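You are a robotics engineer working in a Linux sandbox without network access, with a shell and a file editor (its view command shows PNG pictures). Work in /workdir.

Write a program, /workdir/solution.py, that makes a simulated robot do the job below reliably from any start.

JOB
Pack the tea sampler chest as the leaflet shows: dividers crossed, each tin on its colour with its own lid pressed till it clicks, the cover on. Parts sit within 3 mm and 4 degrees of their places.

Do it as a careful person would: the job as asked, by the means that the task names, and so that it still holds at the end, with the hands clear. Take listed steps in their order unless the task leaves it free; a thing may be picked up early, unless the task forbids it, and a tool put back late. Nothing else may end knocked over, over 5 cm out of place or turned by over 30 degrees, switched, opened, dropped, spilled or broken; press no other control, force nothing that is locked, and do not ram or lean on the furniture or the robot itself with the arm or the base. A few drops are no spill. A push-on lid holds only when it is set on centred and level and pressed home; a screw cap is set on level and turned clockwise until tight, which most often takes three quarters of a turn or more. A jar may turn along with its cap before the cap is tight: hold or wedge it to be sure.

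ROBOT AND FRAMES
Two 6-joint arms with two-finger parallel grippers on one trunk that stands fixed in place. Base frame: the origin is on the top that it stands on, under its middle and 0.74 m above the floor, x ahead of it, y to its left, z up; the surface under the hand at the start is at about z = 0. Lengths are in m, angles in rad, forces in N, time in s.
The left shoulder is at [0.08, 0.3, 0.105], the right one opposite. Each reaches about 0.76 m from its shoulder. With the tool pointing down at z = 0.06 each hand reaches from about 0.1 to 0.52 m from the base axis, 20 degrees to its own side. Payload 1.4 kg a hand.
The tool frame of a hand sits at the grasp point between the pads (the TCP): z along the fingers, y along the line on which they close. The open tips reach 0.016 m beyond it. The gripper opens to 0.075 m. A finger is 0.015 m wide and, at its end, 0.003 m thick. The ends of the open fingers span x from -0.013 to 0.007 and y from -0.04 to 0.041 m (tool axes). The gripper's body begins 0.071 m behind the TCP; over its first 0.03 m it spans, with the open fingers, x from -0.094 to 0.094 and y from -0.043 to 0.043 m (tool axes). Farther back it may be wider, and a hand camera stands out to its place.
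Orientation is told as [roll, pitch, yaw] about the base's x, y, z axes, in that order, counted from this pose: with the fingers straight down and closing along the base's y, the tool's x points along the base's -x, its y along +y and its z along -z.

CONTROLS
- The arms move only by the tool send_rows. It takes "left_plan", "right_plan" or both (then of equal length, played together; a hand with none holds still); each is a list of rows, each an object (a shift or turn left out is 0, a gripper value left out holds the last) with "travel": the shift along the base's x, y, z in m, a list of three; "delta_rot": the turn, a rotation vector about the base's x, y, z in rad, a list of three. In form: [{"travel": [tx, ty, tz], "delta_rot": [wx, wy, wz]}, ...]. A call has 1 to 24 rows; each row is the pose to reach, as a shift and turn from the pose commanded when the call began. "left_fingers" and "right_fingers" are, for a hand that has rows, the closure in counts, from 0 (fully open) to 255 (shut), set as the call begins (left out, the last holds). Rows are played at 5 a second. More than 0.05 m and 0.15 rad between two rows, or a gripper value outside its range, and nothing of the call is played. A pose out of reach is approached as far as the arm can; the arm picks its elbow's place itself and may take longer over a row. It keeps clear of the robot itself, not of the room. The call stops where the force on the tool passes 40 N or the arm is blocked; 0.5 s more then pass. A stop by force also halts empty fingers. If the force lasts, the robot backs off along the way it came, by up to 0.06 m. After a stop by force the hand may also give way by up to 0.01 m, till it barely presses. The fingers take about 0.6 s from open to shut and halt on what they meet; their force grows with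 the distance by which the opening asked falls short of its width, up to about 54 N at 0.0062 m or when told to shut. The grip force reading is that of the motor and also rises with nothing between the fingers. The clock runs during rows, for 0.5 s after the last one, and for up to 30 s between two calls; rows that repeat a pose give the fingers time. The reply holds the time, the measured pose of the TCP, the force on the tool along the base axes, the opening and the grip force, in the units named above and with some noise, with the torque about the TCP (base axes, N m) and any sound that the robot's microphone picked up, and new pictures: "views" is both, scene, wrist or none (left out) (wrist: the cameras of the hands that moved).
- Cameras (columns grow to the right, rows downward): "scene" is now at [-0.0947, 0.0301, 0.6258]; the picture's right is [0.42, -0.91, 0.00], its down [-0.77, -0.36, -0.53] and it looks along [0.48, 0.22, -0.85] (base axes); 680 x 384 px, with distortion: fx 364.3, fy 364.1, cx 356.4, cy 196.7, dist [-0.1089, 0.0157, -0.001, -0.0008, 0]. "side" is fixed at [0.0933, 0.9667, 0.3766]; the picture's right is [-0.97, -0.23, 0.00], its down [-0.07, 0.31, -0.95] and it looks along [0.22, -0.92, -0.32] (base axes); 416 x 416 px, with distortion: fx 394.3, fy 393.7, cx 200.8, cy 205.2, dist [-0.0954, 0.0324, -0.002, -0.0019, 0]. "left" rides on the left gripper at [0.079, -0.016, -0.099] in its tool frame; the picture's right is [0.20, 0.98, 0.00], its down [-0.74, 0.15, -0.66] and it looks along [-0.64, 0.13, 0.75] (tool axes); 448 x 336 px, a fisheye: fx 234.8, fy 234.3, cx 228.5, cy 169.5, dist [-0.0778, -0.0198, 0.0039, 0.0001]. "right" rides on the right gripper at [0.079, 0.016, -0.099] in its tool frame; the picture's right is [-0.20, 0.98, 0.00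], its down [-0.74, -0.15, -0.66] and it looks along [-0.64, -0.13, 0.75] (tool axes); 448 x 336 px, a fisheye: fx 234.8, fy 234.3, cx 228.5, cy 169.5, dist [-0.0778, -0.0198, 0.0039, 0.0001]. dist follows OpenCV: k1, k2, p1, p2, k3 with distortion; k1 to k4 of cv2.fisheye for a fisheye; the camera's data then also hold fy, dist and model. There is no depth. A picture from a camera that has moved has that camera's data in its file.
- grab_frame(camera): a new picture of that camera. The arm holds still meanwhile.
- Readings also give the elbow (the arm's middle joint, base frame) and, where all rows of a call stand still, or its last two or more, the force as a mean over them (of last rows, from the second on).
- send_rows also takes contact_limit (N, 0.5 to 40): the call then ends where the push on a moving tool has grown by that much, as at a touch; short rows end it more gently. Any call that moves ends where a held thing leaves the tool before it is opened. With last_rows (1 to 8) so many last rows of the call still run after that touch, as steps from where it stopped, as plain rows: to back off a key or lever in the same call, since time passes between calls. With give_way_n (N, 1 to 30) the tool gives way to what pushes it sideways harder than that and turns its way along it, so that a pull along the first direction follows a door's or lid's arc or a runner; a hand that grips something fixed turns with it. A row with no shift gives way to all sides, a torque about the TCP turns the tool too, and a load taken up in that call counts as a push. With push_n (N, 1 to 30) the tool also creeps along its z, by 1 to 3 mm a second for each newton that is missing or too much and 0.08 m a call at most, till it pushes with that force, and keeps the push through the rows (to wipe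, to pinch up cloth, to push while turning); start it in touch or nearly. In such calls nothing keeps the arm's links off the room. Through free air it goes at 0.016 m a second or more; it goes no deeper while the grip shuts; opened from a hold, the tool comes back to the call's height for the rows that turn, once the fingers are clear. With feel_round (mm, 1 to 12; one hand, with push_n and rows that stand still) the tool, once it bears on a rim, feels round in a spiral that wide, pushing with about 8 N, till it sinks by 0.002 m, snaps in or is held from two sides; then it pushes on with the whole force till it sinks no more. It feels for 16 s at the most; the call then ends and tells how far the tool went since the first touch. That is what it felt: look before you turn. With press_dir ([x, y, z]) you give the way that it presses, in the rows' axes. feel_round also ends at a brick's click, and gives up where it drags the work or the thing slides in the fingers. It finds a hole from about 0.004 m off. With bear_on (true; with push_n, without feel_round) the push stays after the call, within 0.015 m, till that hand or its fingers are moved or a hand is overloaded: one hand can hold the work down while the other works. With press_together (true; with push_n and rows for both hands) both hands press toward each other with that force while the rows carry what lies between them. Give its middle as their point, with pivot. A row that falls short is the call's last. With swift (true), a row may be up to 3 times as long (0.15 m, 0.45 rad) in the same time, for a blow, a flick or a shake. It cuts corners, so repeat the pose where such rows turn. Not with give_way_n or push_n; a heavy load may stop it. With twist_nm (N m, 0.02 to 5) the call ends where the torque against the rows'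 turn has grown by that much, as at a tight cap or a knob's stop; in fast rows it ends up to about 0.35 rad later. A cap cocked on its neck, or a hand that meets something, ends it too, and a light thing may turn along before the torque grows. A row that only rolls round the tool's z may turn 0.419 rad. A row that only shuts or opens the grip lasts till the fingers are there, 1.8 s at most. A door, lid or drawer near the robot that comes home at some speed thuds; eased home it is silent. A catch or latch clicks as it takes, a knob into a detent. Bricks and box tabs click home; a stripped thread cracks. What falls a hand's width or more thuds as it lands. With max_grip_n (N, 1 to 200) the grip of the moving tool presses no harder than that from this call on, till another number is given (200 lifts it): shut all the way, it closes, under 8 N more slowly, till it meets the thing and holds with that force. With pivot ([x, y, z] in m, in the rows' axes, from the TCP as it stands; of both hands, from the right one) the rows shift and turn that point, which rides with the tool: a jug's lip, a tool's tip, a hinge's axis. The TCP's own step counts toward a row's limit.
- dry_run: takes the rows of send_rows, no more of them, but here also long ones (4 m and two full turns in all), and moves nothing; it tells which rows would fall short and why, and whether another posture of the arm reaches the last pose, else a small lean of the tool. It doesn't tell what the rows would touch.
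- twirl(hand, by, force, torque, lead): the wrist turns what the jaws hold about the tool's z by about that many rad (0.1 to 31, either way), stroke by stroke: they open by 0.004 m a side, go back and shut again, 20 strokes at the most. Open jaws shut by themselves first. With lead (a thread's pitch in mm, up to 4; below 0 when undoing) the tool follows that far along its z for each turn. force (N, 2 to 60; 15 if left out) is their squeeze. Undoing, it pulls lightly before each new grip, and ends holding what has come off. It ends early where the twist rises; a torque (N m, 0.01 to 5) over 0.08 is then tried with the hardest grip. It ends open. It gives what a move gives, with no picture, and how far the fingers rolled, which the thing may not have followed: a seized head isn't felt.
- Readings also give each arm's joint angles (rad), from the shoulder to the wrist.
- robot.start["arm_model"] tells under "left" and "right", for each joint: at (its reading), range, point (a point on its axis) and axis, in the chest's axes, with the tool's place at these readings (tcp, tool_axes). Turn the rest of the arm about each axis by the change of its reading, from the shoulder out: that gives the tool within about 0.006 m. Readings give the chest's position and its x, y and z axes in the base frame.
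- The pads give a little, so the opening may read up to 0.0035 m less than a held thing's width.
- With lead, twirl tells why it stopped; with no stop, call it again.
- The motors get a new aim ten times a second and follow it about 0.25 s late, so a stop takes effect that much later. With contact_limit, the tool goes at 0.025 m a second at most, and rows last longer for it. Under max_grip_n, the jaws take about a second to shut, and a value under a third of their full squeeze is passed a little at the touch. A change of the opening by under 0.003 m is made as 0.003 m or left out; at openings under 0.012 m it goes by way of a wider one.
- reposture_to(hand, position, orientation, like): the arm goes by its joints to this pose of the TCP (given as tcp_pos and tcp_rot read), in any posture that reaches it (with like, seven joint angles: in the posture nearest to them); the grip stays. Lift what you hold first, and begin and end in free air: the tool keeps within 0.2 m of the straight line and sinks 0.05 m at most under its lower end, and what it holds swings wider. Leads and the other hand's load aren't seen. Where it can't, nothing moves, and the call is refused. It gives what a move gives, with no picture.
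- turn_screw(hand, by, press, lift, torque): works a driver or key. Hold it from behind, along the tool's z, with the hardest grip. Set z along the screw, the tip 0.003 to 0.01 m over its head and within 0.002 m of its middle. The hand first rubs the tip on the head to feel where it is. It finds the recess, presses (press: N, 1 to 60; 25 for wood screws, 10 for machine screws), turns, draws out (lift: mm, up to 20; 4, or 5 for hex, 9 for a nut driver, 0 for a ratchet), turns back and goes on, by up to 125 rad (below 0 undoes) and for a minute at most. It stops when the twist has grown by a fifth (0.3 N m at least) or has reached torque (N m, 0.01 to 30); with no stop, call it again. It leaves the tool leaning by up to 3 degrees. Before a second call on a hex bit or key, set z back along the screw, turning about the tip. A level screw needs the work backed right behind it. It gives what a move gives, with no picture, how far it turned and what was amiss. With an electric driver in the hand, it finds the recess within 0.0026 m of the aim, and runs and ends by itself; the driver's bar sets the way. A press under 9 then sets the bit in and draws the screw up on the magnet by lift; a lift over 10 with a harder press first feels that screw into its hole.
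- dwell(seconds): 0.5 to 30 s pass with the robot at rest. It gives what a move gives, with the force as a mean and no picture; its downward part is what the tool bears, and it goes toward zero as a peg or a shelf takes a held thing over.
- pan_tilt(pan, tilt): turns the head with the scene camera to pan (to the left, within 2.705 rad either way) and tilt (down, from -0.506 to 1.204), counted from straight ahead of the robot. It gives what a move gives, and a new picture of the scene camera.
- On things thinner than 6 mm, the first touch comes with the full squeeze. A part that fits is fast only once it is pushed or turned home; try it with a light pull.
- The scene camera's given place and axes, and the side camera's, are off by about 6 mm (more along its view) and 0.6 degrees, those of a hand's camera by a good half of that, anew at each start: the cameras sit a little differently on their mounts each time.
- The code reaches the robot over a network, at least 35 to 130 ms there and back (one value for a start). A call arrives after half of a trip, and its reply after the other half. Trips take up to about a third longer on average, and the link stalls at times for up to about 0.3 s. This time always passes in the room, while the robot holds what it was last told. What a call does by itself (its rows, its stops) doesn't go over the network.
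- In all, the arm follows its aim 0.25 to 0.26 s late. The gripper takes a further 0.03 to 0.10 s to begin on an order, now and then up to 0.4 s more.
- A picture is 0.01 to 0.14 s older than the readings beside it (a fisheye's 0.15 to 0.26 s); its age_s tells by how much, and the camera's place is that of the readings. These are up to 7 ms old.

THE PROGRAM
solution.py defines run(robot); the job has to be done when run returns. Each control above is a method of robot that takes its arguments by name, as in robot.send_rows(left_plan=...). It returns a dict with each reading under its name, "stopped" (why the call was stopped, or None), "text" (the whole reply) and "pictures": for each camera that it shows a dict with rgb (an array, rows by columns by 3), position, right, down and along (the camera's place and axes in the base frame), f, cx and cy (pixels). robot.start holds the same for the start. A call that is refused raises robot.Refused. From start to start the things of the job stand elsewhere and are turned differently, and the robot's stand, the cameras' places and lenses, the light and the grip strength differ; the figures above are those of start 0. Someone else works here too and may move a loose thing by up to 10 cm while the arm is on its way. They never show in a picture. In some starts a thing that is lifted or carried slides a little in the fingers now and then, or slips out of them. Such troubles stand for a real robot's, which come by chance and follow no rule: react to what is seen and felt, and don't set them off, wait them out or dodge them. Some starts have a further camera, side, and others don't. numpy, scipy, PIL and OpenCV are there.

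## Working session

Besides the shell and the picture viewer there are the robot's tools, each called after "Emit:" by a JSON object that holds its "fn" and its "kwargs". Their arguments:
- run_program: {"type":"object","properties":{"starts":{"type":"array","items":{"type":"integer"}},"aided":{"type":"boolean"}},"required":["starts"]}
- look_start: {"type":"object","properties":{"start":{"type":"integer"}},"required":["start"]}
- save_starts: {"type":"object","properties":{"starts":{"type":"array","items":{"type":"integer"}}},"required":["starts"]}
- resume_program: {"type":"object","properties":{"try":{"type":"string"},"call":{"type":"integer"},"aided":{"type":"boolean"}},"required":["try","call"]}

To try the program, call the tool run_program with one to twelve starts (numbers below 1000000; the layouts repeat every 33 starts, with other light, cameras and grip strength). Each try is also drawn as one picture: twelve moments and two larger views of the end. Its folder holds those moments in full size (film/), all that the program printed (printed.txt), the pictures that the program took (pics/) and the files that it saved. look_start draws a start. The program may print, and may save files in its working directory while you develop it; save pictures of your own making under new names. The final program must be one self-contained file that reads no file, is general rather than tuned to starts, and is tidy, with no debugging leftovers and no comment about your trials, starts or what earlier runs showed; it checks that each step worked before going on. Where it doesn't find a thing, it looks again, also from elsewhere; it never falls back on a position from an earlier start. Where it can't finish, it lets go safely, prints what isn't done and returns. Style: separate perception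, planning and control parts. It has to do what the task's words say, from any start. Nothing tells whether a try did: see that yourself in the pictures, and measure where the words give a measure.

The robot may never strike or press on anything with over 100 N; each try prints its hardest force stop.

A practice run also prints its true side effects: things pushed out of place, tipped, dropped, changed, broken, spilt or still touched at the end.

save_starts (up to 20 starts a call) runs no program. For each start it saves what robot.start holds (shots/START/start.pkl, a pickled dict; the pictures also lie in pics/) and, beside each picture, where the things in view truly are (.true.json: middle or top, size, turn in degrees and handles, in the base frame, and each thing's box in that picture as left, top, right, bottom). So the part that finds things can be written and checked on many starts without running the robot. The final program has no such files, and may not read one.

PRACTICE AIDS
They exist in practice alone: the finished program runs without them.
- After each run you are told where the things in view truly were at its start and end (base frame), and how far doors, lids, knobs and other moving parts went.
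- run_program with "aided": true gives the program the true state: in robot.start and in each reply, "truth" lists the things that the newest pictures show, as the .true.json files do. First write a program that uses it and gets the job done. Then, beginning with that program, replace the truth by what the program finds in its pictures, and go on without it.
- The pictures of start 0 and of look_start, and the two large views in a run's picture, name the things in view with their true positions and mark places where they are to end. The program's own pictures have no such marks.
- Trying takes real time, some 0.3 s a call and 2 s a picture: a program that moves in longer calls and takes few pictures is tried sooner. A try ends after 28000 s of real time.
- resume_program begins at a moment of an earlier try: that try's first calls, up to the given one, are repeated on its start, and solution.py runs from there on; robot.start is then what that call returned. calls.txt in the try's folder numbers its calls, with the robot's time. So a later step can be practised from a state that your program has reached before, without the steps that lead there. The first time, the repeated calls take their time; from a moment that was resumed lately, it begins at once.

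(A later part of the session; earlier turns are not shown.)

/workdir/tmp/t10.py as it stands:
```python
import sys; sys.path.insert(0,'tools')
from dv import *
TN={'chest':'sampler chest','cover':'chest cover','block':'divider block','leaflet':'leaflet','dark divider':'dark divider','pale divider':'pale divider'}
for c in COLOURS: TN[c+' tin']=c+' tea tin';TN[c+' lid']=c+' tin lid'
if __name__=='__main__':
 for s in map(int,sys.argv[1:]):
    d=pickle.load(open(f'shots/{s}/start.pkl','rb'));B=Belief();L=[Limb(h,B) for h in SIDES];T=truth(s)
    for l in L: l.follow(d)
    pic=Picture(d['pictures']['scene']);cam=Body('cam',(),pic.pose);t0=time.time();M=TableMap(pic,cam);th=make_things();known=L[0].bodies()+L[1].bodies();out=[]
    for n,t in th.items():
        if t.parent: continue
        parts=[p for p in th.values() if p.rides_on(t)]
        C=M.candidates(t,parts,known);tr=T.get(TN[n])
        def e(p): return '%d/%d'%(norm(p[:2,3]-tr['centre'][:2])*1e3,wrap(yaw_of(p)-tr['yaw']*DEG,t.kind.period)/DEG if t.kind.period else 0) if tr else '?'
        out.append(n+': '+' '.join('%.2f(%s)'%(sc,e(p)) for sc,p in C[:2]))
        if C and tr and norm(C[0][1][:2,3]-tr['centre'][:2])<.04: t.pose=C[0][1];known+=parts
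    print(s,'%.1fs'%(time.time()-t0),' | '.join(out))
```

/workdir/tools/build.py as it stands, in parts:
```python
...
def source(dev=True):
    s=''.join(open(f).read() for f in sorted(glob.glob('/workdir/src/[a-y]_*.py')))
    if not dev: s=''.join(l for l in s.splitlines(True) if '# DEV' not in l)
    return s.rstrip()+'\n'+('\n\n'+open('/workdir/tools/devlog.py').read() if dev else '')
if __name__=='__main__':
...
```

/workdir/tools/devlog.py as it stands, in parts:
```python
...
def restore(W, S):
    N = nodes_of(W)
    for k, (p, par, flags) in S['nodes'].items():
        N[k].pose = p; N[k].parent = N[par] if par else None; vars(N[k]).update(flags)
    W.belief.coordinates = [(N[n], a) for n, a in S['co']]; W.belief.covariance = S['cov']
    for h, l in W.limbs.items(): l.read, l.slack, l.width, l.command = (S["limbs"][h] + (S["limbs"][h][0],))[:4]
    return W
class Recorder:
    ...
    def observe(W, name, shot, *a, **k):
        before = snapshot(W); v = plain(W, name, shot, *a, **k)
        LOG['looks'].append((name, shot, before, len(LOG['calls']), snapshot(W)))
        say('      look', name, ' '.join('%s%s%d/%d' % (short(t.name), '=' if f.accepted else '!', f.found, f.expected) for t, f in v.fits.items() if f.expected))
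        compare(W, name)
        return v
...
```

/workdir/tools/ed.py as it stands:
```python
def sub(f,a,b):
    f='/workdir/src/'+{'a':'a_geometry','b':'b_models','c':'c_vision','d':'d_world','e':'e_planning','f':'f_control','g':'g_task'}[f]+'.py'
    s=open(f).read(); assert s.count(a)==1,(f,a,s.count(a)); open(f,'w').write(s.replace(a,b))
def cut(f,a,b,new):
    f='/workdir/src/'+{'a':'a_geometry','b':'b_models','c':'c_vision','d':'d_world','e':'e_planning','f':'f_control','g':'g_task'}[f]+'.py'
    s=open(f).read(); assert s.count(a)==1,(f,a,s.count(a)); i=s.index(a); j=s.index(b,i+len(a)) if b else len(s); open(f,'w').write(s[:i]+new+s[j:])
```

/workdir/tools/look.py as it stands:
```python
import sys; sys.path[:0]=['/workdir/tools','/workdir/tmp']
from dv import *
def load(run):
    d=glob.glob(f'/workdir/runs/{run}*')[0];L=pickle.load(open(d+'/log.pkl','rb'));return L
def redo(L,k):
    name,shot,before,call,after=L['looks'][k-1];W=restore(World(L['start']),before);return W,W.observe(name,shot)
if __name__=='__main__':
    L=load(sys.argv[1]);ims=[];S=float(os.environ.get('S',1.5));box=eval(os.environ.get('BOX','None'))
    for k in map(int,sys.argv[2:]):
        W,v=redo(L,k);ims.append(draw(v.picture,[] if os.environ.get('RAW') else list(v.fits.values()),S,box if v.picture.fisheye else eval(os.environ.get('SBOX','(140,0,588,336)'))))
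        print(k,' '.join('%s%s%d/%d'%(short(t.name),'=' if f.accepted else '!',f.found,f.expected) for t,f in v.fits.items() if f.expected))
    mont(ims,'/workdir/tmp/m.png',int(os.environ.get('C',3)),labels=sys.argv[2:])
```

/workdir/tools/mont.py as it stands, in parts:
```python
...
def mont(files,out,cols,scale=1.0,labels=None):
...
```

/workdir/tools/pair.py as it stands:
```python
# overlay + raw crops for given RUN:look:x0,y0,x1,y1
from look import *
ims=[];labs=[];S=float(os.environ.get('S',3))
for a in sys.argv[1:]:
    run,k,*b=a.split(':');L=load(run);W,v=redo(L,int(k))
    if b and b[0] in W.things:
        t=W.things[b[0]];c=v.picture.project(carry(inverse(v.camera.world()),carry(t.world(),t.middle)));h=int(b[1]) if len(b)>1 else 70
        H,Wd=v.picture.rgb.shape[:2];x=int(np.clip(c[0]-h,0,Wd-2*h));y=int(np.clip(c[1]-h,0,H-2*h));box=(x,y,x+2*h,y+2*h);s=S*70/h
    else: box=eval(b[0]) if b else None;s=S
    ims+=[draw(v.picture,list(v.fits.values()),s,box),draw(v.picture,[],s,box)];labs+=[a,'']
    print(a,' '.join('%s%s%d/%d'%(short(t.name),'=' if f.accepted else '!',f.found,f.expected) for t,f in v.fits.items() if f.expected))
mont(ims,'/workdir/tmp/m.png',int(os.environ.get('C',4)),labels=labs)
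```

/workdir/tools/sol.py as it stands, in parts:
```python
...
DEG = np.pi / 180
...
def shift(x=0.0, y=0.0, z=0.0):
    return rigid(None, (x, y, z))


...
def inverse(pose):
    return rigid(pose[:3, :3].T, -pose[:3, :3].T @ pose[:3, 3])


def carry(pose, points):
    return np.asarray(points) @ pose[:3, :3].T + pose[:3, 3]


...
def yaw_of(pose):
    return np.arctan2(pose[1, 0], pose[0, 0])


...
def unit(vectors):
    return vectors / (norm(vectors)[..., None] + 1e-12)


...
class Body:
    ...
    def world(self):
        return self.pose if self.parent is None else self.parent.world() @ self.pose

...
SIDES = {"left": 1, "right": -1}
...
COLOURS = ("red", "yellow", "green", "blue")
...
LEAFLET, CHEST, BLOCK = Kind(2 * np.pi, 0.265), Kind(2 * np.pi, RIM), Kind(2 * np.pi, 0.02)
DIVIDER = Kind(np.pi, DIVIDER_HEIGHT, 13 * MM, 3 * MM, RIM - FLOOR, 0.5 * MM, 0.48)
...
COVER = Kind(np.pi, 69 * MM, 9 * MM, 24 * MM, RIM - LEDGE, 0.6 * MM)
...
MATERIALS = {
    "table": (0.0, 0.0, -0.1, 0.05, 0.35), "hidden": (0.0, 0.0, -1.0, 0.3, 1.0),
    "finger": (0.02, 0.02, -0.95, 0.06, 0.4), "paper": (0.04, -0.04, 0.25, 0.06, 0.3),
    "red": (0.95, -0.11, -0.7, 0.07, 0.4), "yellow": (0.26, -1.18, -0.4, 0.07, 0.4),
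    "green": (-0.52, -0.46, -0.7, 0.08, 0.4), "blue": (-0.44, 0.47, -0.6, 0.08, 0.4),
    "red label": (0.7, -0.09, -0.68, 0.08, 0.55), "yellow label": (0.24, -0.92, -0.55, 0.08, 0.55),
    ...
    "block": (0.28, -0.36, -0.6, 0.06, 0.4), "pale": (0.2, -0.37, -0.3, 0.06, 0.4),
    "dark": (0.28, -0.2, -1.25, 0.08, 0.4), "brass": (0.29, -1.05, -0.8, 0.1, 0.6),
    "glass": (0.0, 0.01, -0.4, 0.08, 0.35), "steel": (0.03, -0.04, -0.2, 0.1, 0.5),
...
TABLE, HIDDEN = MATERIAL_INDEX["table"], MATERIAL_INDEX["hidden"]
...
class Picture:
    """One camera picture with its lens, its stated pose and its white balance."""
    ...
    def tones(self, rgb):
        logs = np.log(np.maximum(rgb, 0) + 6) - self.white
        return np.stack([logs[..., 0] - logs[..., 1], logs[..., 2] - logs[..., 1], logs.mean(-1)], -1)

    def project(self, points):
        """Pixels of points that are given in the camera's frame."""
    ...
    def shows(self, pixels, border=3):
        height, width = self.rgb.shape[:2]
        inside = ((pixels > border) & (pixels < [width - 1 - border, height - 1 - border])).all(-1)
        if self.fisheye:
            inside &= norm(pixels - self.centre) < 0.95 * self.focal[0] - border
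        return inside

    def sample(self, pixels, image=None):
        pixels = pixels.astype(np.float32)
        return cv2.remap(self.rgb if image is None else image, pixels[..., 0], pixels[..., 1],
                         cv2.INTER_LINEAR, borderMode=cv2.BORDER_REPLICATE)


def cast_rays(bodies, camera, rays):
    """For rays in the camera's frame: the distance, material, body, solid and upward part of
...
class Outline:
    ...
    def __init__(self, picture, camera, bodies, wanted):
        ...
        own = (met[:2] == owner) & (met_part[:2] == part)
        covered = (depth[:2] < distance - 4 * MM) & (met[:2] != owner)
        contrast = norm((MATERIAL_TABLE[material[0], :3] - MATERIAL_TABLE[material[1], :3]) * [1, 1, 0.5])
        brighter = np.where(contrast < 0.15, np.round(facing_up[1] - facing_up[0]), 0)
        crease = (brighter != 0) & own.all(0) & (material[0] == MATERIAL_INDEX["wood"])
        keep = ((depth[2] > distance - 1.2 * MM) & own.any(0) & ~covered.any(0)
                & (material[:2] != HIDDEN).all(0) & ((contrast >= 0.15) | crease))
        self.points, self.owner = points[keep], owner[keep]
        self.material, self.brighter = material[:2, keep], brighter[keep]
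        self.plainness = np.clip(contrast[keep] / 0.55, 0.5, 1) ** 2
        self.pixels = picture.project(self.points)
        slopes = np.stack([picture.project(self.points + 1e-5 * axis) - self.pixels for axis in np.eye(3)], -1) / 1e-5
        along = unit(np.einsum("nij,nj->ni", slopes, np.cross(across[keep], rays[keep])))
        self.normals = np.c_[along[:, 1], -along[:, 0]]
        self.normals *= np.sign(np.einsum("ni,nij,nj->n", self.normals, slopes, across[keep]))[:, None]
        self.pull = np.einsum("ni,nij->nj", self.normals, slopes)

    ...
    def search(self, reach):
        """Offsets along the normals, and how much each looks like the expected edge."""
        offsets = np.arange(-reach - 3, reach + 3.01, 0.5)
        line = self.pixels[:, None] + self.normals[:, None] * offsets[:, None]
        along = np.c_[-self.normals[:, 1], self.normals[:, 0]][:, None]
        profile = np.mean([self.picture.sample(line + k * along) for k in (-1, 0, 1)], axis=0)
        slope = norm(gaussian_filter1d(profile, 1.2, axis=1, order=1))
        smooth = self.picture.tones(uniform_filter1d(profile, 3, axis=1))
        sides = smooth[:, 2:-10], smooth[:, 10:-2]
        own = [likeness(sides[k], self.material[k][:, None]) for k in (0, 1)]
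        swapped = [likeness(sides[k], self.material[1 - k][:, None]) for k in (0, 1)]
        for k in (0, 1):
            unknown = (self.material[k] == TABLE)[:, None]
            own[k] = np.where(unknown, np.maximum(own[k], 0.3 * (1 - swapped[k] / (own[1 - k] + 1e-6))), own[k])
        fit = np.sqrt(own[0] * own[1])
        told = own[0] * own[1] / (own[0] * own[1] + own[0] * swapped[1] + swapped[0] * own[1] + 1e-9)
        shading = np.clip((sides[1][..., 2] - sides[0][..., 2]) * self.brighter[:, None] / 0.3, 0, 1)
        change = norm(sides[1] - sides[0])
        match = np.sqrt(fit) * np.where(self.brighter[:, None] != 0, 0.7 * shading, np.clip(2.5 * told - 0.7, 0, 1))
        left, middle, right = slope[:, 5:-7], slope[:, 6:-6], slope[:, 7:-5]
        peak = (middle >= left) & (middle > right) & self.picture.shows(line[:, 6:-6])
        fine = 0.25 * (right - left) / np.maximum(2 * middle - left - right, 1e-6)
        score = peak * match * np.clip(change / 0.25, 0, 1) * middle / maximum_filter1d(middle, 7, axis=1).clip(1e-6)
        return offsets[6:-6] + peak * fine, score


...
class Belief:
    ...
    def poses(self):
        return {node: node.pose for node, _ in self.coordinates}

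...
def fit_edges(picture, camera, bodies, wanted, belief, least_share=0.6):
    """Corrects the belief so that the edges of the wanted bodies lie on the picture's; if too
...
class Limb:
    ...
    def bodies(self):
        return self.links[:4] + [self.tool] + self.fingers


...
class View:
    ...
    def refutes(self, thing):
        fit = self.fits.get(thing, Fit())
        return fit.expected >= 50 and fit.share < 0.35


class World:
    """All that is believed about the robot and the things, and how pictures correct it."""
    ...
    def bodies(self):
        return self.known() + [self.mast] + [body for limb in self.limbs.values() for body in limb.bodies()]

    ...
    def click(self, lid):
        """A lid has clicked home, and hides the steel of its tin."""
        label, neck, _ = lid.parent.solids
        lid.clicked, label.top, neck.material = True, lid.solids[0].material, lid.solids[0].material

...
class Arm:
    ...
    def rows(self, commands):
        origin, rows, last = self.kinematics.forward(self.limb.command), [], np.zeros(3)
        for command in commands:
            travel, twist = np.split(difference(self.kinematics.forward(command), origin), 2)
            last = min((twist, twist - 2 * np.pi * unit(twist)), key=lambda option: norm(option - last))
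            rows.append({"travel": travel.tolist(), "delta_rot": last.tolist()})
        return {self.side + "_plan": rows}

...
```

```bash
cd /workdir/tools; python3 pair.py "020_start10:7:dark divider:110" "020_start10:8:dark divider:110" "020_start13:6:dark divider:110" "020_start15:6:dark divider:110" "020_start23:4:dark divider:110" "020_start23:6:dark divider:110"
```

```text
020_start10:7:dark divider:110 cov=284/324 dd!31/85 pd=47/50 blo=59/89
020_start10:8:dark divider:110 dd!24/94 cov=210/257 blo=38/52 pd=36/41
020_start13:6:dark divider:110 che=32/32 cov=384/436 dd!32/99 pd=45/53 blo=41/49
020_start15:6:dark divider:110 che=61/64 bt=26/32 dd!19/60 blo=20/32 pd=20/27 cov=341/513
020_start23:4:dark divider:110 cov=545/609 dd=39/66 pd=48/58 blo=74/87
020_start23:6:dark divider:110 cov=316/351 dd!33/99 pd=37/44 blo=39/51
```

View /workdir/tmp/m.png

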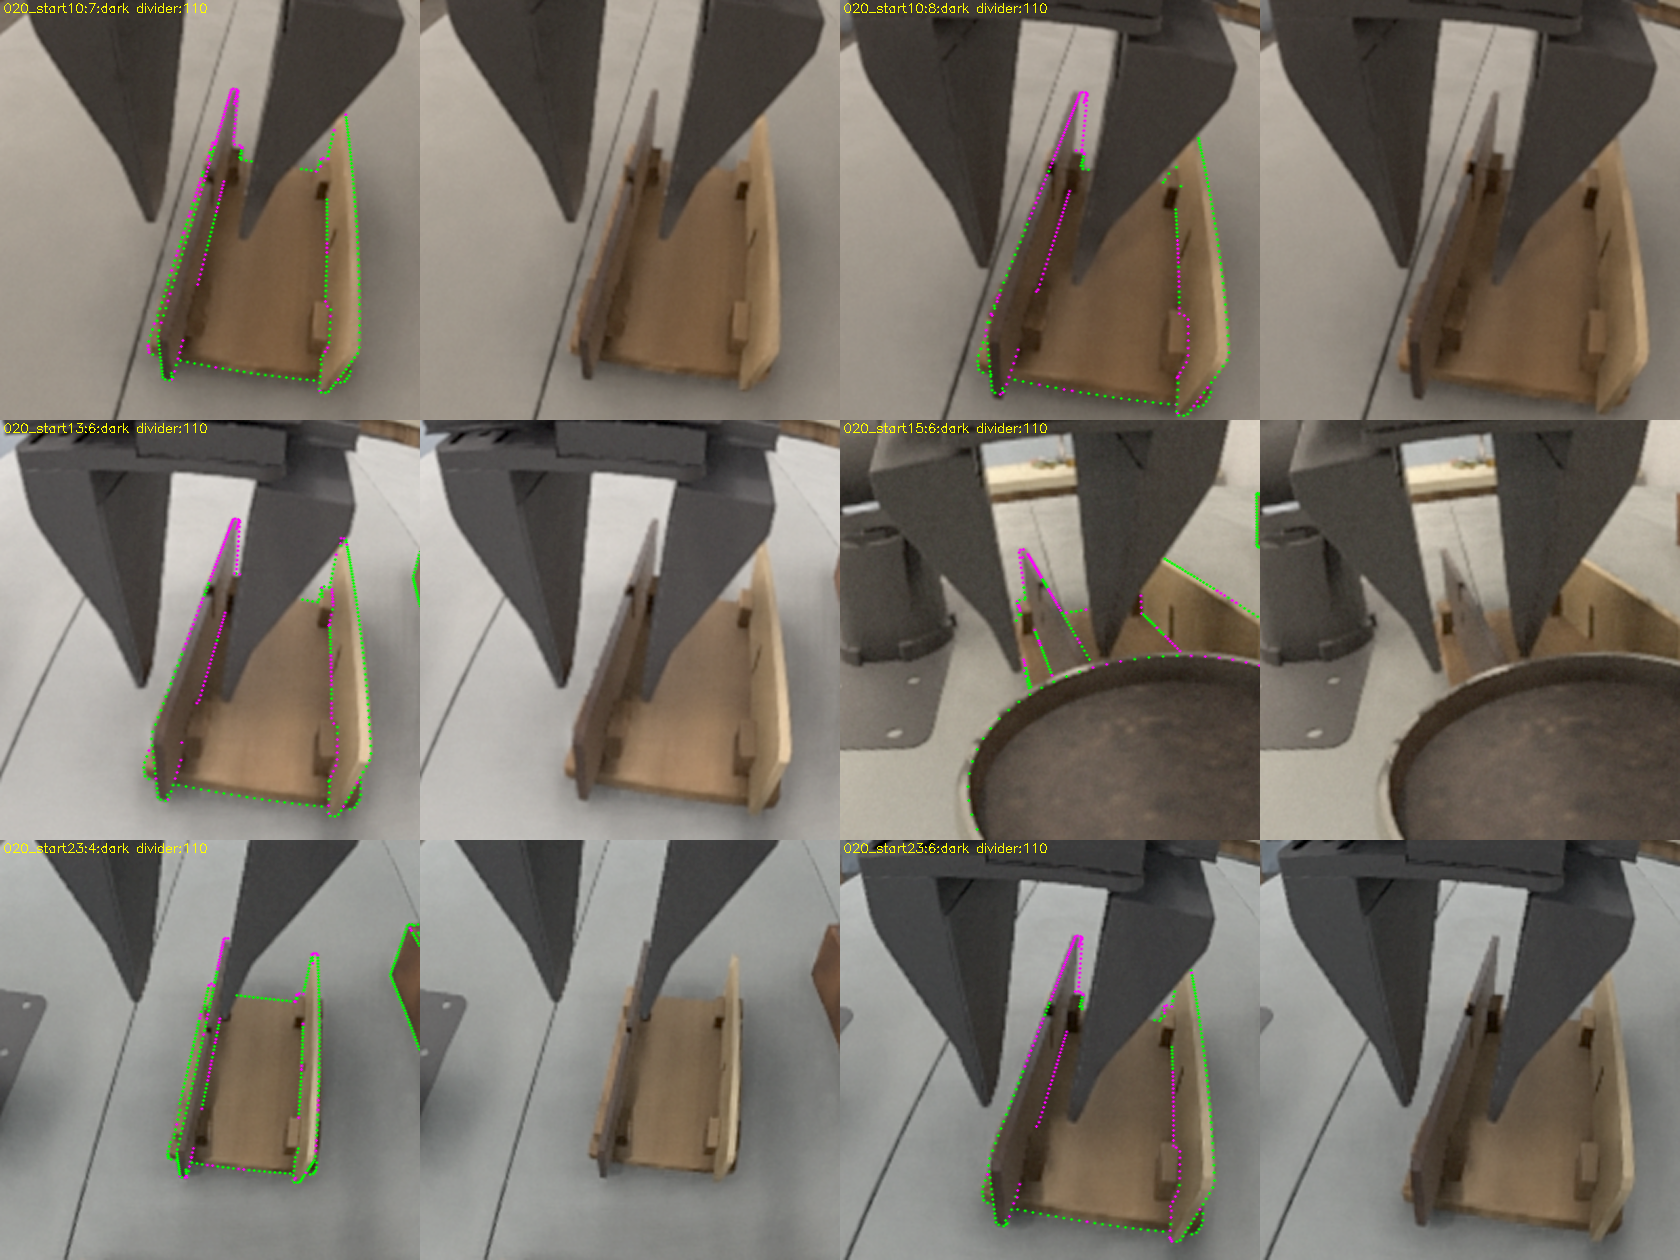

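```bash
cd /workdir; python3 - <<'EOF'
s=open('tools/devlog.py').read()
s=s.replace("""    W.belief.coordinates = [(N[n], a)""","""    for t in W.things.values():
        if t.clicked and t.parent is not None: W.click(t)
    W.belief.coordinates = [(N[n], a)""")
open('tools/devlog.py','w').write(s)
EOF
cat > tmp/b0.py <<'EOF'
import sys; sys.path[:0]=['/workdir/tools']
from look import *
rng=np.random.default_rng(0);out=[]
for d in sorted(glob.glob('/workdir/runs/020_*')):
    L=pickle.load(open(d+'/log.pkl','rb'));n=len(L['looks'])
    ks=set(rng.choice(min(n,125),min(n,26 if n>60 else 4),replace=False))|set(range(3,8))
    st={k:v for k,v in L['start'].items() if k not in('pictures','truth')}
    for k in sorted(ks): out.append((d[-8:].split('t')[-1],k+1,st,L['looks'][k]))
pickle.dump(out,open('/workdir/tmp/bench.pkl','wb'));print(len(out))
EOF
python3 tmp/b0.py
cat > tmp/b1.py <<'EOF'
import sys,os; os.environ['OMP_NUM_THREADS']=os.environ['OPENBLAS_NUM_THREADS']='1'; sys.path[:0]=['/workdir/tools']
from look import *
import multiprocessing as mp
B=pickle.load(open('/workdir/tmp/bench.pkl','rb'))
def one(i):
    run,k,st,(name,shot,before,call,after)=B[i];W=restore(World(st),before);v=W.observe(name,shot);rows=[];rng=np.random.default_rng(i)
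    for t,f in v.fits.items():
        if f.expected<40 or t.kind is LEAFLET: continue
        where='table' if t.parent is None or t.parent.name=='block' else 'held' if t.parent.name=='palm' else 'chest'
        p=t.pose;cov=W.belief.covariance;orig=W.belief.poses();a=rng.uniform(0,6.3);r=rng.uniform(.012,.04)
        w=shift(r*np.cos(a),r*np.sin(a))@t.world();t.pose=w if t.parent is None else inverse(t.parent.world())@w
        g=fit_edges(v.picture,v.camera,W.bodies(),[t],W.belief,t.kind.plain)
        for n,q in orig.items(): n.pose=q
        t.pose=p;W.belief.covariance=cov
        rows.append((run,k,name=='scene',t.name if t.kind in(DIVIDER,CHEST,COVER,BLOCK) else t.name.split()[1],where,f.share,f.accepted,g.share if g.expected>=40 else np.nan,t.name))
    return rows
if __name__=='__main__':
    R=sum(mp.Pool(2).map(one,range(len(B)),8),[]);pickle.dump(R,open('/workdir/tmp/b1.pkl','wb'))
    for key in sorted({r[2:5] for r in R}):
        S=[r for r in R if r[2:5]==key];a=np.array([r[5:8] for r in S],float)
        if len(S)>=8: print('%-5s %-12s %-5s n%4d true'%('scene' if key[0] else 'wrist',*key[1:],len(S)),np.percentile(a[:,0],[0,5,25,50]),'acc %.2f'%a[:,1].mean(),'false',np.nanpercentile(a[:,2],[50,90,100]))
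EOF
time python3 tmp/b1.py
```

```text
295
wrist block        table n 145 true [0.47 0.64 0.74 0.8 ] acc 0.99 false [0.02 0.18 0.44]
wrist chest        table n 168 true [0.54 0.72 0.86 0.91] acc 0.99 false [0.02 0.08 0.37]
wrist cover        table n 187 true [0.55 0.67 0.74 0.83] acc 0.99 false [0.03 0.24 0.62]
wrist dark divider table n  44 true [0.18 0.22 0.37 0.57] acc 0.64 false [0.   0.24 0.37]
wrist lid          chest n  70 true [0.4  0.46 0.6  0.7 ] acc 0.80 false [0.02 0.07 0.15]
wrist lid          held  n  31 true [0.63 0.69 0.75 0.78] acc 1.00 false [0.02 0.06 0.08]
wrist lid          table n 215 true [0.73 0.87 0.92 0.95] acc 1.00 false [0.05 0.15 0.53]
wrist pale divider table n  58 true [0.79 0.8  0.84 0.88] acc 1.00 false [0.01 0.14 0.59]
wrist tin          chest n 174 true [0.33 0.57 0.7  0.77] acc 0.94 false [0.02 0.07 0.23]
wrist tin          held  n  48 true [0.48 0.58 0.68 0.76] acc 0.92 false [0.02 0.06 0.11]
wrist tin          table n 134 true [0.   0.75 0.85 0.91] acc 0.99 false [0.05 0.16 0.39]
scene block        table n  49 true [0.67 0.74 0.79 0.87] acc 1.00 false [0.03 0.32 0.46]
scene chest        table n  58 true [0.7  0.81 0.87 0.92] acc 1.00 false [0.03 0.13 0.2 ]
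scene cover        table n  51 true [0.81 0.83 0.86 0.87] acc 1.00 false [0.03 0.26 0.48]
scene dark divider table n  19 true [0.59 0.59 0.64 0.74] acc 1.00 false [0.07 0.35 0.5 ]
scene lid          chest n  18 true [0.23 0.26 0.59 0.67] acc 0.72 false [0.05 0.24 0.44]
scene lid          table n 194 true [0.66 0.83 0.89 0.93] acc 1.00 false [0.05 0.14 0.3 ]
scene pale divider table n  28 true [0.63 0.65 0.79 0.88] acc 1.00 false [0.02 0.24 0.49]
scene tin          chest n  31 true [0.59 0.59 0.66 0.75] acc 1.00 false [0.06 0.19 0.25]
scene tin          table n 156 true [0.59 0.84 0.89 0.92] acc 0.99 false [0.03 0.11 0.2 ]
real	2m6.546s
user	3m55.449s
sys	0m0.405s
```

```bash
cd /workdir; cat > tmp/c1.py <<'EOF'
import sys,os; sys.path[:0]=['/workdir/tools']
from look import *
B=pickle.load(open('/workdir/tmp/bench.pkl','rb'));D={}
for run,k,st,(name,shot,before,call,after) in B:
    W=restore(World(st),after);P=Picture(shot);cam=W.limbs[name].camera if name in SIDES else W.head_camera
    bodies=W.bodies()
    for n in ['dark divider']+[c+' tin' for c in COLOURS]+['chest']:
        t=W.things[n]
        if not t.known or (n!='dark divider' and k<60): continue
        pts=carry(inverse(cam.world())@t.world(),t.middle+np.random.uniform(-1,1,(300,3))*(np.ptp(t.points,axis=0)/2));pix=P.project(pts);ok=P.shows(pix)&(pts[:,2]>0)
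        if ok.sum()<20: continue
        r=unit(pts[ok]);pix=pix[ok];c=cast_rays(bodies,cam.world(),r);good=c[2]==bodies.index(t)
        for e in np.array([[1,0,0],[0,1,0],[-1,0,0],[0,-1,0]])*1.5/P.focal[0]:
            c2=cast_rays(bodies,cam.world(),unit(r+e));good&=(c2[1]==c[1])&(c2[2]==c[2])
        if good.any():
            T=P.tones(P.sample(pix[good][None])[0])
            for m in np.unique(c[1][good]): D.setdefault((list(MATERIALS)[m],name=='scene'),[]).append(T[c[1][good]==m])
for key in sorted(D):
    T=np.vstack(D[key]);print(key,len(T),MATERIALS[key[0]],*[np.percentile(T[:,i],[5,25,50,75,95]) for i in range(3)])
EOF
python3 tmp/c1.py
```

```text
('blue', False) 171 (-0.44, 0.47, -0.6, 0.08, 0.4) [-0.38 -0.32 -0.3  -0.26 -0.19] [0.33 0.38 0.39 0.41 0.46] [-2.2  -1.29 -0.87 -0.8  -0.53]
('blue', True) 46 (-0.44, 0.47, -0.6, 0.08, 0.4) [-0.37 -0.34 -0.3  -0.26 -0.16] [0.34 0.37 0.39 0.4  0.44] [-1.17 -1.03 -0.98 -0.95 -0.76]
('blue label', False) 5275 (-0.3, 0.37, -0.65, 0.09, 0.55) [-0.55 -0.44 -0.3  -0.13  0.11] [0.08 0.27 0.41 0.48 0.54] [-1.73 -1.18 -0.72 -0.49 -0.11]
('blue label', True) 460 (-0.3, 0.37, -0.65, 0.09, 0.55) [-0.39 -0.29 -0.2  -0.13 -0.01] [0.16 0.23 0.31 0.37 0.48] [-1.56 -1.23 -0.67 -0.43 -0.24]
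('dark', False) 21014 (0.28, -0.2, -1.25, 0.08, 0.4) [0.08 0.17 0.23 0.34 0.47] [-0.45 -0.23 -0.15 -0.09 -0.02] [-2.2  -1.56 -0.97 -0.77 -0.56]
('dark', True) 5608 (0.28, -0.2, -1.25, 0.08, 0.4) [0.2  0.25 0.29 0.36 0.46] [-0.45 -0.27 -0.21 -0.17 -0.11] [-1.94 -1.62 -1.33 -1.2  -0.98]
('floor', False) 402 (0.43, -0.36, -0.85, 0.06, 0.45) [0.24 0.34 0.37 0.4  0.53] [-0.49 -0.32 -0.27 -0.21 -0.06] [-2.59 -1.65 -1.22 -1.   -0.48]
('floor', True) 67 (0.43, -0.36, -0.85, 0.06, 0.45) [0.32 0.35 0.37 0.4  0.44] [-0.43 -0.36 -0.33 -0.27 -0.16] [-1.61 -1.41 -1.28 -1.08 -0.86]
('green', False) 74 (-0.52, -0.46, -0.7, 0.08, 0.4) [-0.47 -0.42 -0.38 -0.35 -0.28] [-0.49 -0.43 -0.4  -0.37 -0.35] [-1.57 -1.23 -0.95 -0.88 -0.58]
('green', True) 40 (-0.52, -0.46, -0.7, 0.08, 0.4) [-0.46 -0.42 -0.4  -0.36 -0.29] [-0.45 -0.43 -0.4  -0.38 -0.36] [-1.39 -1.24 -1.1  -0.99 -0.89]
('green label', False) 3116 (-0.38, -0.34, -0.75, 0.09, 0.55) [-0.6  -0.49 -0.33 -0.17  0.05] [-0.71 -0.58 -0.5  -0.4  -0.22] [-2.12 -1.57 -1.25 -0.85 -0.39]
('green label', True) 372 (-0.38, -0.34, -0.75, 0.09, 0.55) [-0.52 -0.35 -0.24 -0.17 -0.06] [-0.69 -0.49 -0.37 -0.26 -0.19] [-1.82 -1.36 -0.91 -0.52 -0.27]
('red', False) 18 (0.95, -0.11, -0.7, 0.07, 0.4) [0.68 0.79 0.81 0.87 0.92] [-0.11 -0.1  -0.09 -0.07 -0.06] [-1.15 -1.07 -1.04 -0.98 -0.96]
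('red', True) 12 (0.95, -0.11, -0.7, 0.07, 0.4) [0.79 0.83 0.85 0.87 0.9 ] [-0.12 -0.1  -0.08 -0.07 -0.06] [-1.27 -1.24 -1.16 -0.98 -0.94]
('red label', False) 2872 (0.7, -0.09, -0.68, 0.08, 0.55) [0.41 0.65 0.88 1.08 1.25] [-0.51 -0.33 -0.24 -0.15 -0.06] [-1.99 -1.6  -1.29 -1.03 -0.56]
('red label', True) 340 (0.7, -0.09, -0.68, 0.08, 0.55) [0.42 0.64 0.8  1.02 1.16] [-0.55 -0.32 -0.19 -0.15 -0.05] [-1.68 -1.39 -1.18 -0.9  -0.42]
('steel', False) 12350 (0.03, -0.04, -0.2, 0.1, 0.5) [-0.    0.03  0.05  0.1   0.26] [-0.28 -0.11 -0.07 -0.04  0.01] [-0.92 -0.54 -0.31 -0.15  0.2 ]
('steel', True) 1020 (0.03, -0.04, -0.2, 0.1, 0.5) [0.   0.03 0.07 0.13 0.27] [-0.28 -0.13 -0.08 -0.06 -0.01] [-1.09 -0.71 -0.49 -0.3  -0.11]
('tea', False) 13767 (0.12, -0.04, -0.98, 0.07, 0.35) [0.08 0.1  0.11 0.13 0.16] [-0.1  -0.06 -0.04 -0.03 -0.  ] [-1.57 -1.19 -0.98 -0.81 -0.64]
('tea', True) 3682 (0.12, -0.04, -0.98, 0.07, 0.35) [0.09 0.11 0.12 0.13 0.15] [-0.09 -0.06 -0.05 -0.04 -0.02] [-1.23 -1.08 -0.97 -0.9  -0.83]
('wood', False) 5559 (0.41, -0.31, -0.85, 0.06, 0.5) [0.25 0.32 0.36 0.4  0.46] [-0.42 -0.32 -0.27 -0.22 -0.14] [-1.76 -1.12 -0.83 -0.62 -0.41]
('wood', True) 1212 (0.41, -0.31, -0.85, 0.06, 0.5) [0.29 0.34 0.37 0.41 0.48] [-0.46 -0.35 -0.29 -0.25 -0.2 ] [-1.43 -1.03 -0.89 -0.76 -0.6 ]
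('yellow', False) 24 (0.26, -1.18, -0.4, 0.07, 0.4) [0.26 0.27 0.27 0.28 0.29] [-1.05 -0.96 -0.91 -0.89 -0.71] [-0.69 -0.66 -0.62 -0.58 -0.47]
('yellow', True) 6 (0.26, -1.18, -0.4, 0.07, 0.4) [0.26 0.27 0.27 0.27 0.27] [-1.05 -1.01 -0.93 -0.92 -0.83] [-0.77 -0.75 -0.72 -0.62 -0.59]
('yellow label', False) 2996 (0.24, -0.92, -0.55, 0.08, 0.55) [0.23 0.26 0.29 0.32 0.39] [-1.93 -1.57 -1.27 -1.   -0.66] [-1.88 -1.41 -1.07 -0.73 -0.28]
('yellow label', True) 390 (0.24, -0.92, -0.55, 0.08, 0.55) [0.19 0.24 0.28 0.3  0.34] [-1.86 -1.48 -1.13 -0.84 -0.58] [-1.55 -1.24 -1.02 -0.62 -0.29]
```

```bash
cd /workdir/tools; cat > /tmp/e1.py <<'EOF'
from ed import *
sub('c','"dark": (0.28, -0.2, -1.25, 0.08, 0.4)','"dark": (0.23, -0.16, -1.1, 0.1, 0.55)')
sub('c','''        self.material, self.brighter = material[:2, keep], brighter[keep]
''','''        self.material, self.brighter, self.behind = material[:2, keep], brighter[keep], (met[:2] != owner)[:, keep]
''')
sub('c','''            unknown = (self.material[k] == TABLE)[:, None]
            own[k] = np.where(unknown, np.maximum(own[k], 0.3 * (1 - swapped[k] / (own[1 - k] + 1e-6))), own[k])
''','''            unlike = 0.3 * (1 - swapped[k] / (own[1 - k] + 1e-6))
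            own[k] = np.where(self.behind[k][:, None], np.maximum(own[k], unlike), own[k])
''')
EOF
PYTHONPATH=. python3 /tmp/e1.py; cd ..; python3 tmp/b1.py
```

```text
wrist block        table n 145 true [0.47 0.63 0.74 0.8 ] acc 0.99 false [0.02 0.18 0.45]
wrist chest        table n 168 true [0.55 0.77 0.88 0.92] acc 0.99 false [0.02 0.09 0.39]
wrist cover        table n 187 true [0.55 0.67 0.74 0.83] acc 0.99 false [0.03 0.24 0.62]
wrist dark divider table n  44 true [0.34 0.42 0.62 0.75] acc 0.86 false [0.   0.26 0.48]
wrist lid          chest n  70 true [0.69 0.74 0.79 0.82] acc 1.00 false [0.03 0.07 0.22]
wrist lid          held  n  31 true [0.88 0.89 0.91 0.93] acc 1.00 false [0.03 0.06 0.09]
wrist lid          table n 215 true [0.73 0.87 0.92 0.95] acc 1.00 false [0.05 0.15 0.53]
wrist pale divider table n  58 true [0.79 0.8  0.84 0.89] acc 1.00 false [0.   0.13 0.58]
wrist tin          chest n 173 true [0.5  0.69 0.79 0.85] acc 0.99 false [0.03 0.09 0.23]
wrist tin          held  n  48 true [0.63 0.68 0.76 0.81] acc 1.00 false [0.03 0.09 0.14]
wrist tin          table n 134 true [0.   0.77 0.86 0.91] acc 0.99 false [0.05 0.16 0.39]
scene block        table n  49 true [0.67 0.74 0.8  0.87] acc 1.00 false [0.03 0.32 0.46]
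scene chest        table n  58 true [0.72 0.82 0.87 0.92] acc 1.00 false [0.03 0.13 0.2 ]
scene cover        table n  51 true [0.81 0.83 0.86 0.88] acc 1.00 false [0.03 0.26 0.48]
scene dark divider table n  19 true [0.57 0.59 0.64 0.72] acc 1.00 false [0.07 0.37 0.49]
scene lid          chest n  18 true [0.67 0.69 0.72 0.76] acc 1.00 false [0.05 0.21 0.48]
scene lid          table n 194 true [0.66 0.83 0.88 0.93] acc 1.00 false [0.05 0.14 0.3 ]
scene pale divider table n  28 true [0.63 0.65 0.8  0.88] acc 1.00 false [0.02 0.24 0.49]
scene tin          chest n  31 true [0.59 0.62 0.73 0.82] acc 1.00 false [0.09 0.2  0.25]
scene tin          table n 156 true [0.58 0.84 0.89 0.92] acc 1.00 false [0.03 0.11 0.2 ]
```

```bash
cd /workdir/tools; cat > /tmp/e1.py <<'EOF'
from ed import *
sub('d','''        return fit.expected >= 50 and fit.share < 0.35''','''        return fit.expected >= 50 and fit.share < (0.35 if thing.parent is None else 0.2)''')
EOF
PYTHONPATH=. python3 /tmp/e1.py; cd ..; export OMP_NUM_THREADS=1 OPENBLAS_NUM_THREADS=1; (python3 tmp/p1.py $(seq 0 2 32) > tmp/pa.txt &  sleep 3; python3 tmp/p1.py $(seq 1 2 31) > tmp/pb.txt; wait); cat tmp/pa.txt tmp/pb.txt | sort -n
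```

```text
0 6s ddL10/2 pdL10/3 rtL10/2 ytL10/2 gtL40/7 btL20/4 rlL10/1 ylL20/2 glL10/1 blL20/2 ccL20/1
1 5s ddL20/4 pdL10/2 rtL20/3 ytR30/4 gtL10/2 btL20/4 rlL30/2 ylR20/1 glR30/2 blR20/1 ccL20/1
2 7s ddR30/3 pdL10/3 rtR20/3 ytL20/3 gtL10/2 btL20/4 rlL20/1 ylR20/1 glR10/1 blR20/1 ccL20/0
3 5s ddR10/1 pdR20/2 rtR10/2 ytR10/5 gtR10/2 btR20/4 rlR10/1 ylR20/1 glR10/1 blR20/1 ccR30/1
4 6s ddR40/5 pdL10/3 rtL20/3 ytR20/3 gtL10/2 btR20/4!b rlL10/1 ylL20/1 glR20/1 blR20/1 ccL20/1
5 5s ddL10/4 pdL20/2 rtL20/3 ytL20/3 gtR20/3 btR20/4 rlR20/1 ylL20/1 glR20/1 blR10/2 ccL20/1
6 5s ddL10/2 pdL20/2 rtL10/2 ytR20/3 gtL20/3 btR20/4 rlL10/1 ylL10/1 glR30/2 blR20/1 ccL20/1
7 6s ddL10/3 pdL10/3 rtR40/8 ytL0/6 gtR30/5 btR40/8 rlL10/1 ylL10/1 glL10/1 blL20/1 ccL20/1
8 10s ddL10/2 pdL20/2 rtL20/4 ytL10/2 green tin:NONE btR30/4 rlL40/4 ylL20/1 green lid:NONE blL10/1 ccL20/0
9 5s ddL10/3 pdR30/2 rtR10/2 ytR20/3 gtR20/3 btL20/4 rlR20/1 ylR30/2 glR0/4 blR10/1 ccL20/1
10 7s ddL10/2 pdL20/2 rtL10/2 ytL10/2 gtL30/4 btL20/4 rlL20/1 ylR40/5 glL10/1 blL20/1 ccL20/1
11 9s ddL10/2 pdL10/2 rtL20/3 ytL10/3 gtR10/1> gtL10/2 btL10/3 rlR40/4 ylR30/2 glL20/1 blL20/1 ccL20/1
12 5s ddL10/3 pdL10/4 rtR20/3 ytL10/2 gtR20/3 btR20/4 rlR20/1 ylR20/1 glR10/1 blR10/1 ccL20/1
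13 7s ddL10/2 pdL20/2 rtL10/3 ytL20/3 gtL10/2 btR30/4 rlL10/1 ylL20/1 glR30/2 blL20/1 ccL20/1
14 6s ddL10/3 pdL10/2 rtL20/3 ytL30/5 gtL10/3 btL10/3 rlL10/1 ylL30/2 glR30/3 blL30/2 ccL20/1
15 5s ddR30/4 pdL10/3 rtR20/3 ytL10/2 gtR20/4 btL10/3 rlL20/1 ylR20/1 glR20/1 blR30/2 ccL20/1
16 5s ddR30/3 pdR20/2 rtR10/2 ytR10/2 gtL20/3 btR30/7 rlR20/1 ylR20/1 glR10/1 blR20/1 ccL20/1
17 5s dark divider:NONE pdL10/3 rtL10/2 ytL10/2 gtL20/3 btR20/3 rlR30/2 ylL20/1 glR20/1 blL20/1 ccL20/1
18 7s ddL10/4 pdL10/3 rtL10/2 ytR30/4 gtL20/3 btR20/4 rlR0/3> rlL10/1 ylR20/1 glR20/1 blL20/1 ccL20/1
19 5s ddL0/5 pdL20/2 rtL10/2 ytR30/4 gtR30/4 btL10/3 rlR20/1 ylL20/1 glR20/1 blR20/1 ccL20/1
20 3s ddL50/12 pale divider:NONE rtL40/6 ytR30/4 gtL30/4 btL30/4 rlL40/4 ylR30/2 glL30/2 blL20/2 cover:NONE
21 5s ddL10/3 pdL10/3 rtL10/3 ytR20/3 gtR30/4 btR40/6 rlL20/1 ylR20/1 glL20/1 blR20/1 ccL20/1
22 6s ddL0/4 pdL20/2 rtR30/4 ytL20/3 gtL10/3 btL20/4 rlL10/1 ylL20/1 glL10/1 blL20/1 ccL20/1
23 5s ddL10/2 pdL10/2 rtL10/2 ytR30/4 gtR20/4 btL20/4 rlL20/1 ylL10/1 glR20/1 blR30/2 ccL20/1
24 6s ddL10/3 pdL20/2 rtL10/2 ytL10/4 gtL10/3 btL20/4 rlL20/1 ylL20/1 glL20/2 blL20/1 ccL20/1
25 5s ddL10/2 pdR20/2 rtR10/3 ytR10/2 gtR10/2 btR20/4 rlR20/1 ylR10/1 glR10/1 blR0/5 ccL20/1
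26 5s ddR10/2 pdR20/2 rtR10/2 ytR10/2 gtR20/3 btR0/8 rlR10/1 ylR20/1 glR20/1 blR20/1 ccR30/1
27 5s ddL10/4 pdL10/3 rtR20/3 ytL10/2 gtL10/3 btL20/5 rlL20/1 ylR20/1 glR30/2 blR20/2 ccL20/1
28 6s ddL10/2 pdL10/3 rtL10/3 ytL10/3 gtR20/3 btR20/4 rlL10/1 ylL40/5 glL20/1 blL10/1 ccL20/1
29 5s ddR20/2 pdR20/3 rtR20/3 ytL10/3 gtR20/3 btL20/4 rlR20/1 ylL20/1 glR20/1 blL30/2 ccL20/0
30 6s ddL10/3 pdL10/2 rtR20/3 ytR20/3 gtR20/3 btR20/4 rlR20/1 ylL20/1 glL20/1 blR20/1 ccL20/1
31 5s dark divider:NONE pdL10/3 rtL10/4 ytL10/2 gtL20/3 btL20/3 rlR30/2 ylL20/1 glR40/5 blL30/2 ccL20/0
32 5s ddL10/2 pdL20/2 rtL30/5 ytL0/6 gtL10/2 btL10/3 rlR40/4 ylL10/1 glL20/1 blR20/1 ccL20/1
```

```bash
cd /workdir; for s in 14 18; do echo "== $s"; grep -v ' home \|lower\|push' runs/020_start$s/notes.txt | head -16| cut -c1-190; done; grep -v ' home \|lower\|push\|truth' runs/020_start10/notes.txt | tail -n +26 | head -12 | cut -c1-150
```

```text
== 14
[0/1]       look scene 
[5/2]       look scene lea=94/94 che=540/573 cov=554/627 dd=40/62 blo=67/71 pd=84/94 gt=91/109 bt=94/113 yt=112/121 rt=116/123 rl=78/88 yl=79/88 bl=88/92 gl=87/94
[5/2]   survey []
[5/2] dark divider left 10 3.4 seat
[8/3]       look scene lea=94/94 che=542/573 cov=513/592 dd=45/79 blo=57/62 pd=84/94 gt=94/109 bt=93/113 yt=109/121 rt=116/123 rl=74/88 yl=79/88 bl=88/92 gl=87/94
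[8/4]       look left cov=258/291 dd=45/61 pd=34/39 blo=41/57
[11/5]       look left dd!14/61 pd=35/44 blo=50/66 cov=161/193
[17/6]       look scene lea=94/94 che=539/573 cov=545/627 dd=39/64 blo=68/76 pd=84/94 gt=93/109 bt=96/113 yt=113/121 rt=117/123 rl=78/88 yl=79/88 bl=89/92 gl=87/94
[17/6]   survey []
[17/6] dark divider left 10 3.5 seat
[20/7]       look scene lea=94/94 che=541/573 cov=510/592 dd=52/88 blo=61/65 pd=83/94 gt=95/109 bt=95/113 yt=110/121 rt=117/123 rl=75/88 yl=79/88 bl=88/92 gl=87/94
[20/8]       look left cov=274/307 dd=44/62 pd=40/42 blo=38/58
[23/9]       look left dd!16/75 pd=34/43 blo=50/67 cov=157/189
[29/10]       look scene lea=94/94 che=536/573 cov=549/627 dd=41/65 blo=66/76 pd=85/94 gt=93/109 bt=95/113 yt=112/121 rt=117/123 rl=76/88 yl=79/88 bl=89/92 gl=87/94
[29/10]   survey []
[29/10] dark divider left 10 3.5 seat
== 18
[0/1]       look scene 
[5/2]       look scene lea=129/140 che=527/586 cov=605/681 yt=102/112 rt=111/116 gt=116/128 bt=113/124 rl=77/90 gl=77/91 bl=89/90 yl=93/94
[5/2]   survey []
[5/2] dark divider left 10 3.7 seat
[8/3]       look scene lea=126/140 che=525/585 cov=530/587 dd=82/104 blo=67/87 pd=82/93 yt=103/112 rt=110/116 gt=112/128 bt=117/124 rl=78/90 gl=77/91 bl=86/90 yl=94/94
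[8/4]       look left cov=126/148 dd=35/59 pd=40/41 blo=39/57
[11/5]       look left cov=98/103 dd!13/76 pd=38/43 blo=42/67
[17/6]       look scene lea=130/140 che=522/581 cov=589/683 dd=61/72 blo=70/89 pd=84/96 yt=101/112 rt=110/116 gt=116/128 bt=114/124 rl=78/90 gl=77/92 bl=88/90 yl=94/94
[17/6]   survey []
[17/6] dark divider left 10 3.7 seat
[20/7]       look scene lea=127/140 che=521/581 cov=523/589 dd=73/89 blo=65/84 pd=81/93 yt=103/112 rt=107/116 gt=112/128 bt=113/124 rl=79/90 gl=77/92 bl=89/90 yl=94/94
[20/8]       look left cov=131/158 dd=36/63 pd=39/42 blo=39/57
[23/9]       look left cov=103/113 dd!13/60 pd=40/43 blo=44/66
[29/10]       look scene lea=130/140 che=524/581 cov=594/682 dd=64/71 blo=67/88 pd=86/96 yt=103/112 rt=110/116 gt=116/128 bt=113/124 rl=77/90 gl=80/92 bl=88/90 yl=93/94
[29/10]   survey []
[29/10] dark divider left 10 3.7 seat
[50/17]       look scene lea=83/104 che=512/535 cov=524/622 pd=32/37 bt=101/115 yt=114/121 rt=115/121 gt=109/123 gl=71/87 yl=82/91 bl=89/94 rl=89/92
[50/17]   survey []
[53/18]       look scene lea=62/81 che=510/531 cov=421/543 blo=14/15 pd=44/47 bt=108/115 yt=108/121 rt=116/123 gt=104/116 gl=75/88 yl=83/91 bl=86/92 r
[53/18]   survey []
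[59/19]       look scene lea=16/26 che=490/525 cov=269/311 dd=75/106 blo=52/76 pd=85/93 bt=110/118 yt=115/121 rt=115/123 gt=110/125 gl=72/88 yl=80/91 
[59/19]   survey []
[60/20]       look scene lea=35/44 che=437/453 cov=231/259 dd=64/100 blo=71/98 pd=85/91 bt=105/115 yt=114/121 rt=116/121 gt=112/123 gl=71/87 yl=80/91 
[60/20] dark divider left 10 1.3 seat
[64/21]       look scene lea=80/104 che=513/535 cov=469/561 pd=33/41 bt=102/115 yt=113/121 rt=112/121 gt=111/123 gl=69/87 yl=78/91 bl=89/94 rl=88/92
[64/22]       look left cov=419/486 dd=54/91 pd=54/58 blo=71/88
[67/23]       look left cov=268/309 dd!27/83 blo=70/94 pd=49/53
[73/24]       look scene lea=82/104 che=512/535 cov=525/623 pd=33/37 bt=102/115 yt=112/121 rt=112/121 gt=110/123 gl=72/87 yl=79/91 bl=90/94 rl=90/92
```

```bash
cd /workdir; cat > tmp/p2.py <<'EOF'
from p1 import *
ims=[]
for s in map(int,sys.argv[1:]):
    W=world(s);im=np.full((520,620,3),255,'uint8');px=lambda p:(int(310-p[1]*550),int(440-p[0]*550))
    for b in W.bodies():
        for so in b.solids:
            P=carry(b.world(),so.wire);h=cv2.convexHull(np.array([px(p) for p in P]))
            col={'red':(0,0,255),'yel':(0,200,220),'gre':(0,160,0),'blu':(255,0,0),'dar':(0,0,0)}.get(b.name[:3],(120,120,120) if b.name in W.things else (220,180,180))
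            cv2.polylines(im,[h],True,col,2 if 'tin' in b.name else 1)
    ims.append(im);print(s,{n:(t.world()[:2,3].round(3).tolist(),round(yaw_of(t.world())/DEG)) for n,t in W.things.items() if n in('chest','block','cover','leaflet','green tin','blue tin')})
mont(ims,'/workdir/tmp/m.png',3,labels=sys.argv[1:])
EOF
PYTHONPATH=tmp python3 tmp/p2.py 4 8 17 20 31 7
```

```text
Traceback (most recent call last):
  File "/workdir/tmp/p2.py", line 1, in <module>
    from p1 import *
  File "/workdir/tmp/p1.py", line 2, in <module>
    from dv import *
  File "/workdir/tools/dv.py", line 4, in <module>
    sol=types.ModuleType('sol');sys.modules['sol']=sol;_src=build.source();open('/workdir/tools/sol.py','w').write(_src);exec(compile(_src,'/workdir/tools/sol.py','exec'),sol.__dict__)
                                                                                                                         ~~~~^^^^^^^^^^^^^^^^^^^^^^^^^^^^^^^^^^^^^^^^^^^^^^^^^^^^^^^^^^^
  File "/workdir/tools/sol.py", line 10, in <module>
    import cv2
ModuleNotFoundError: No module named 'cv2'
```

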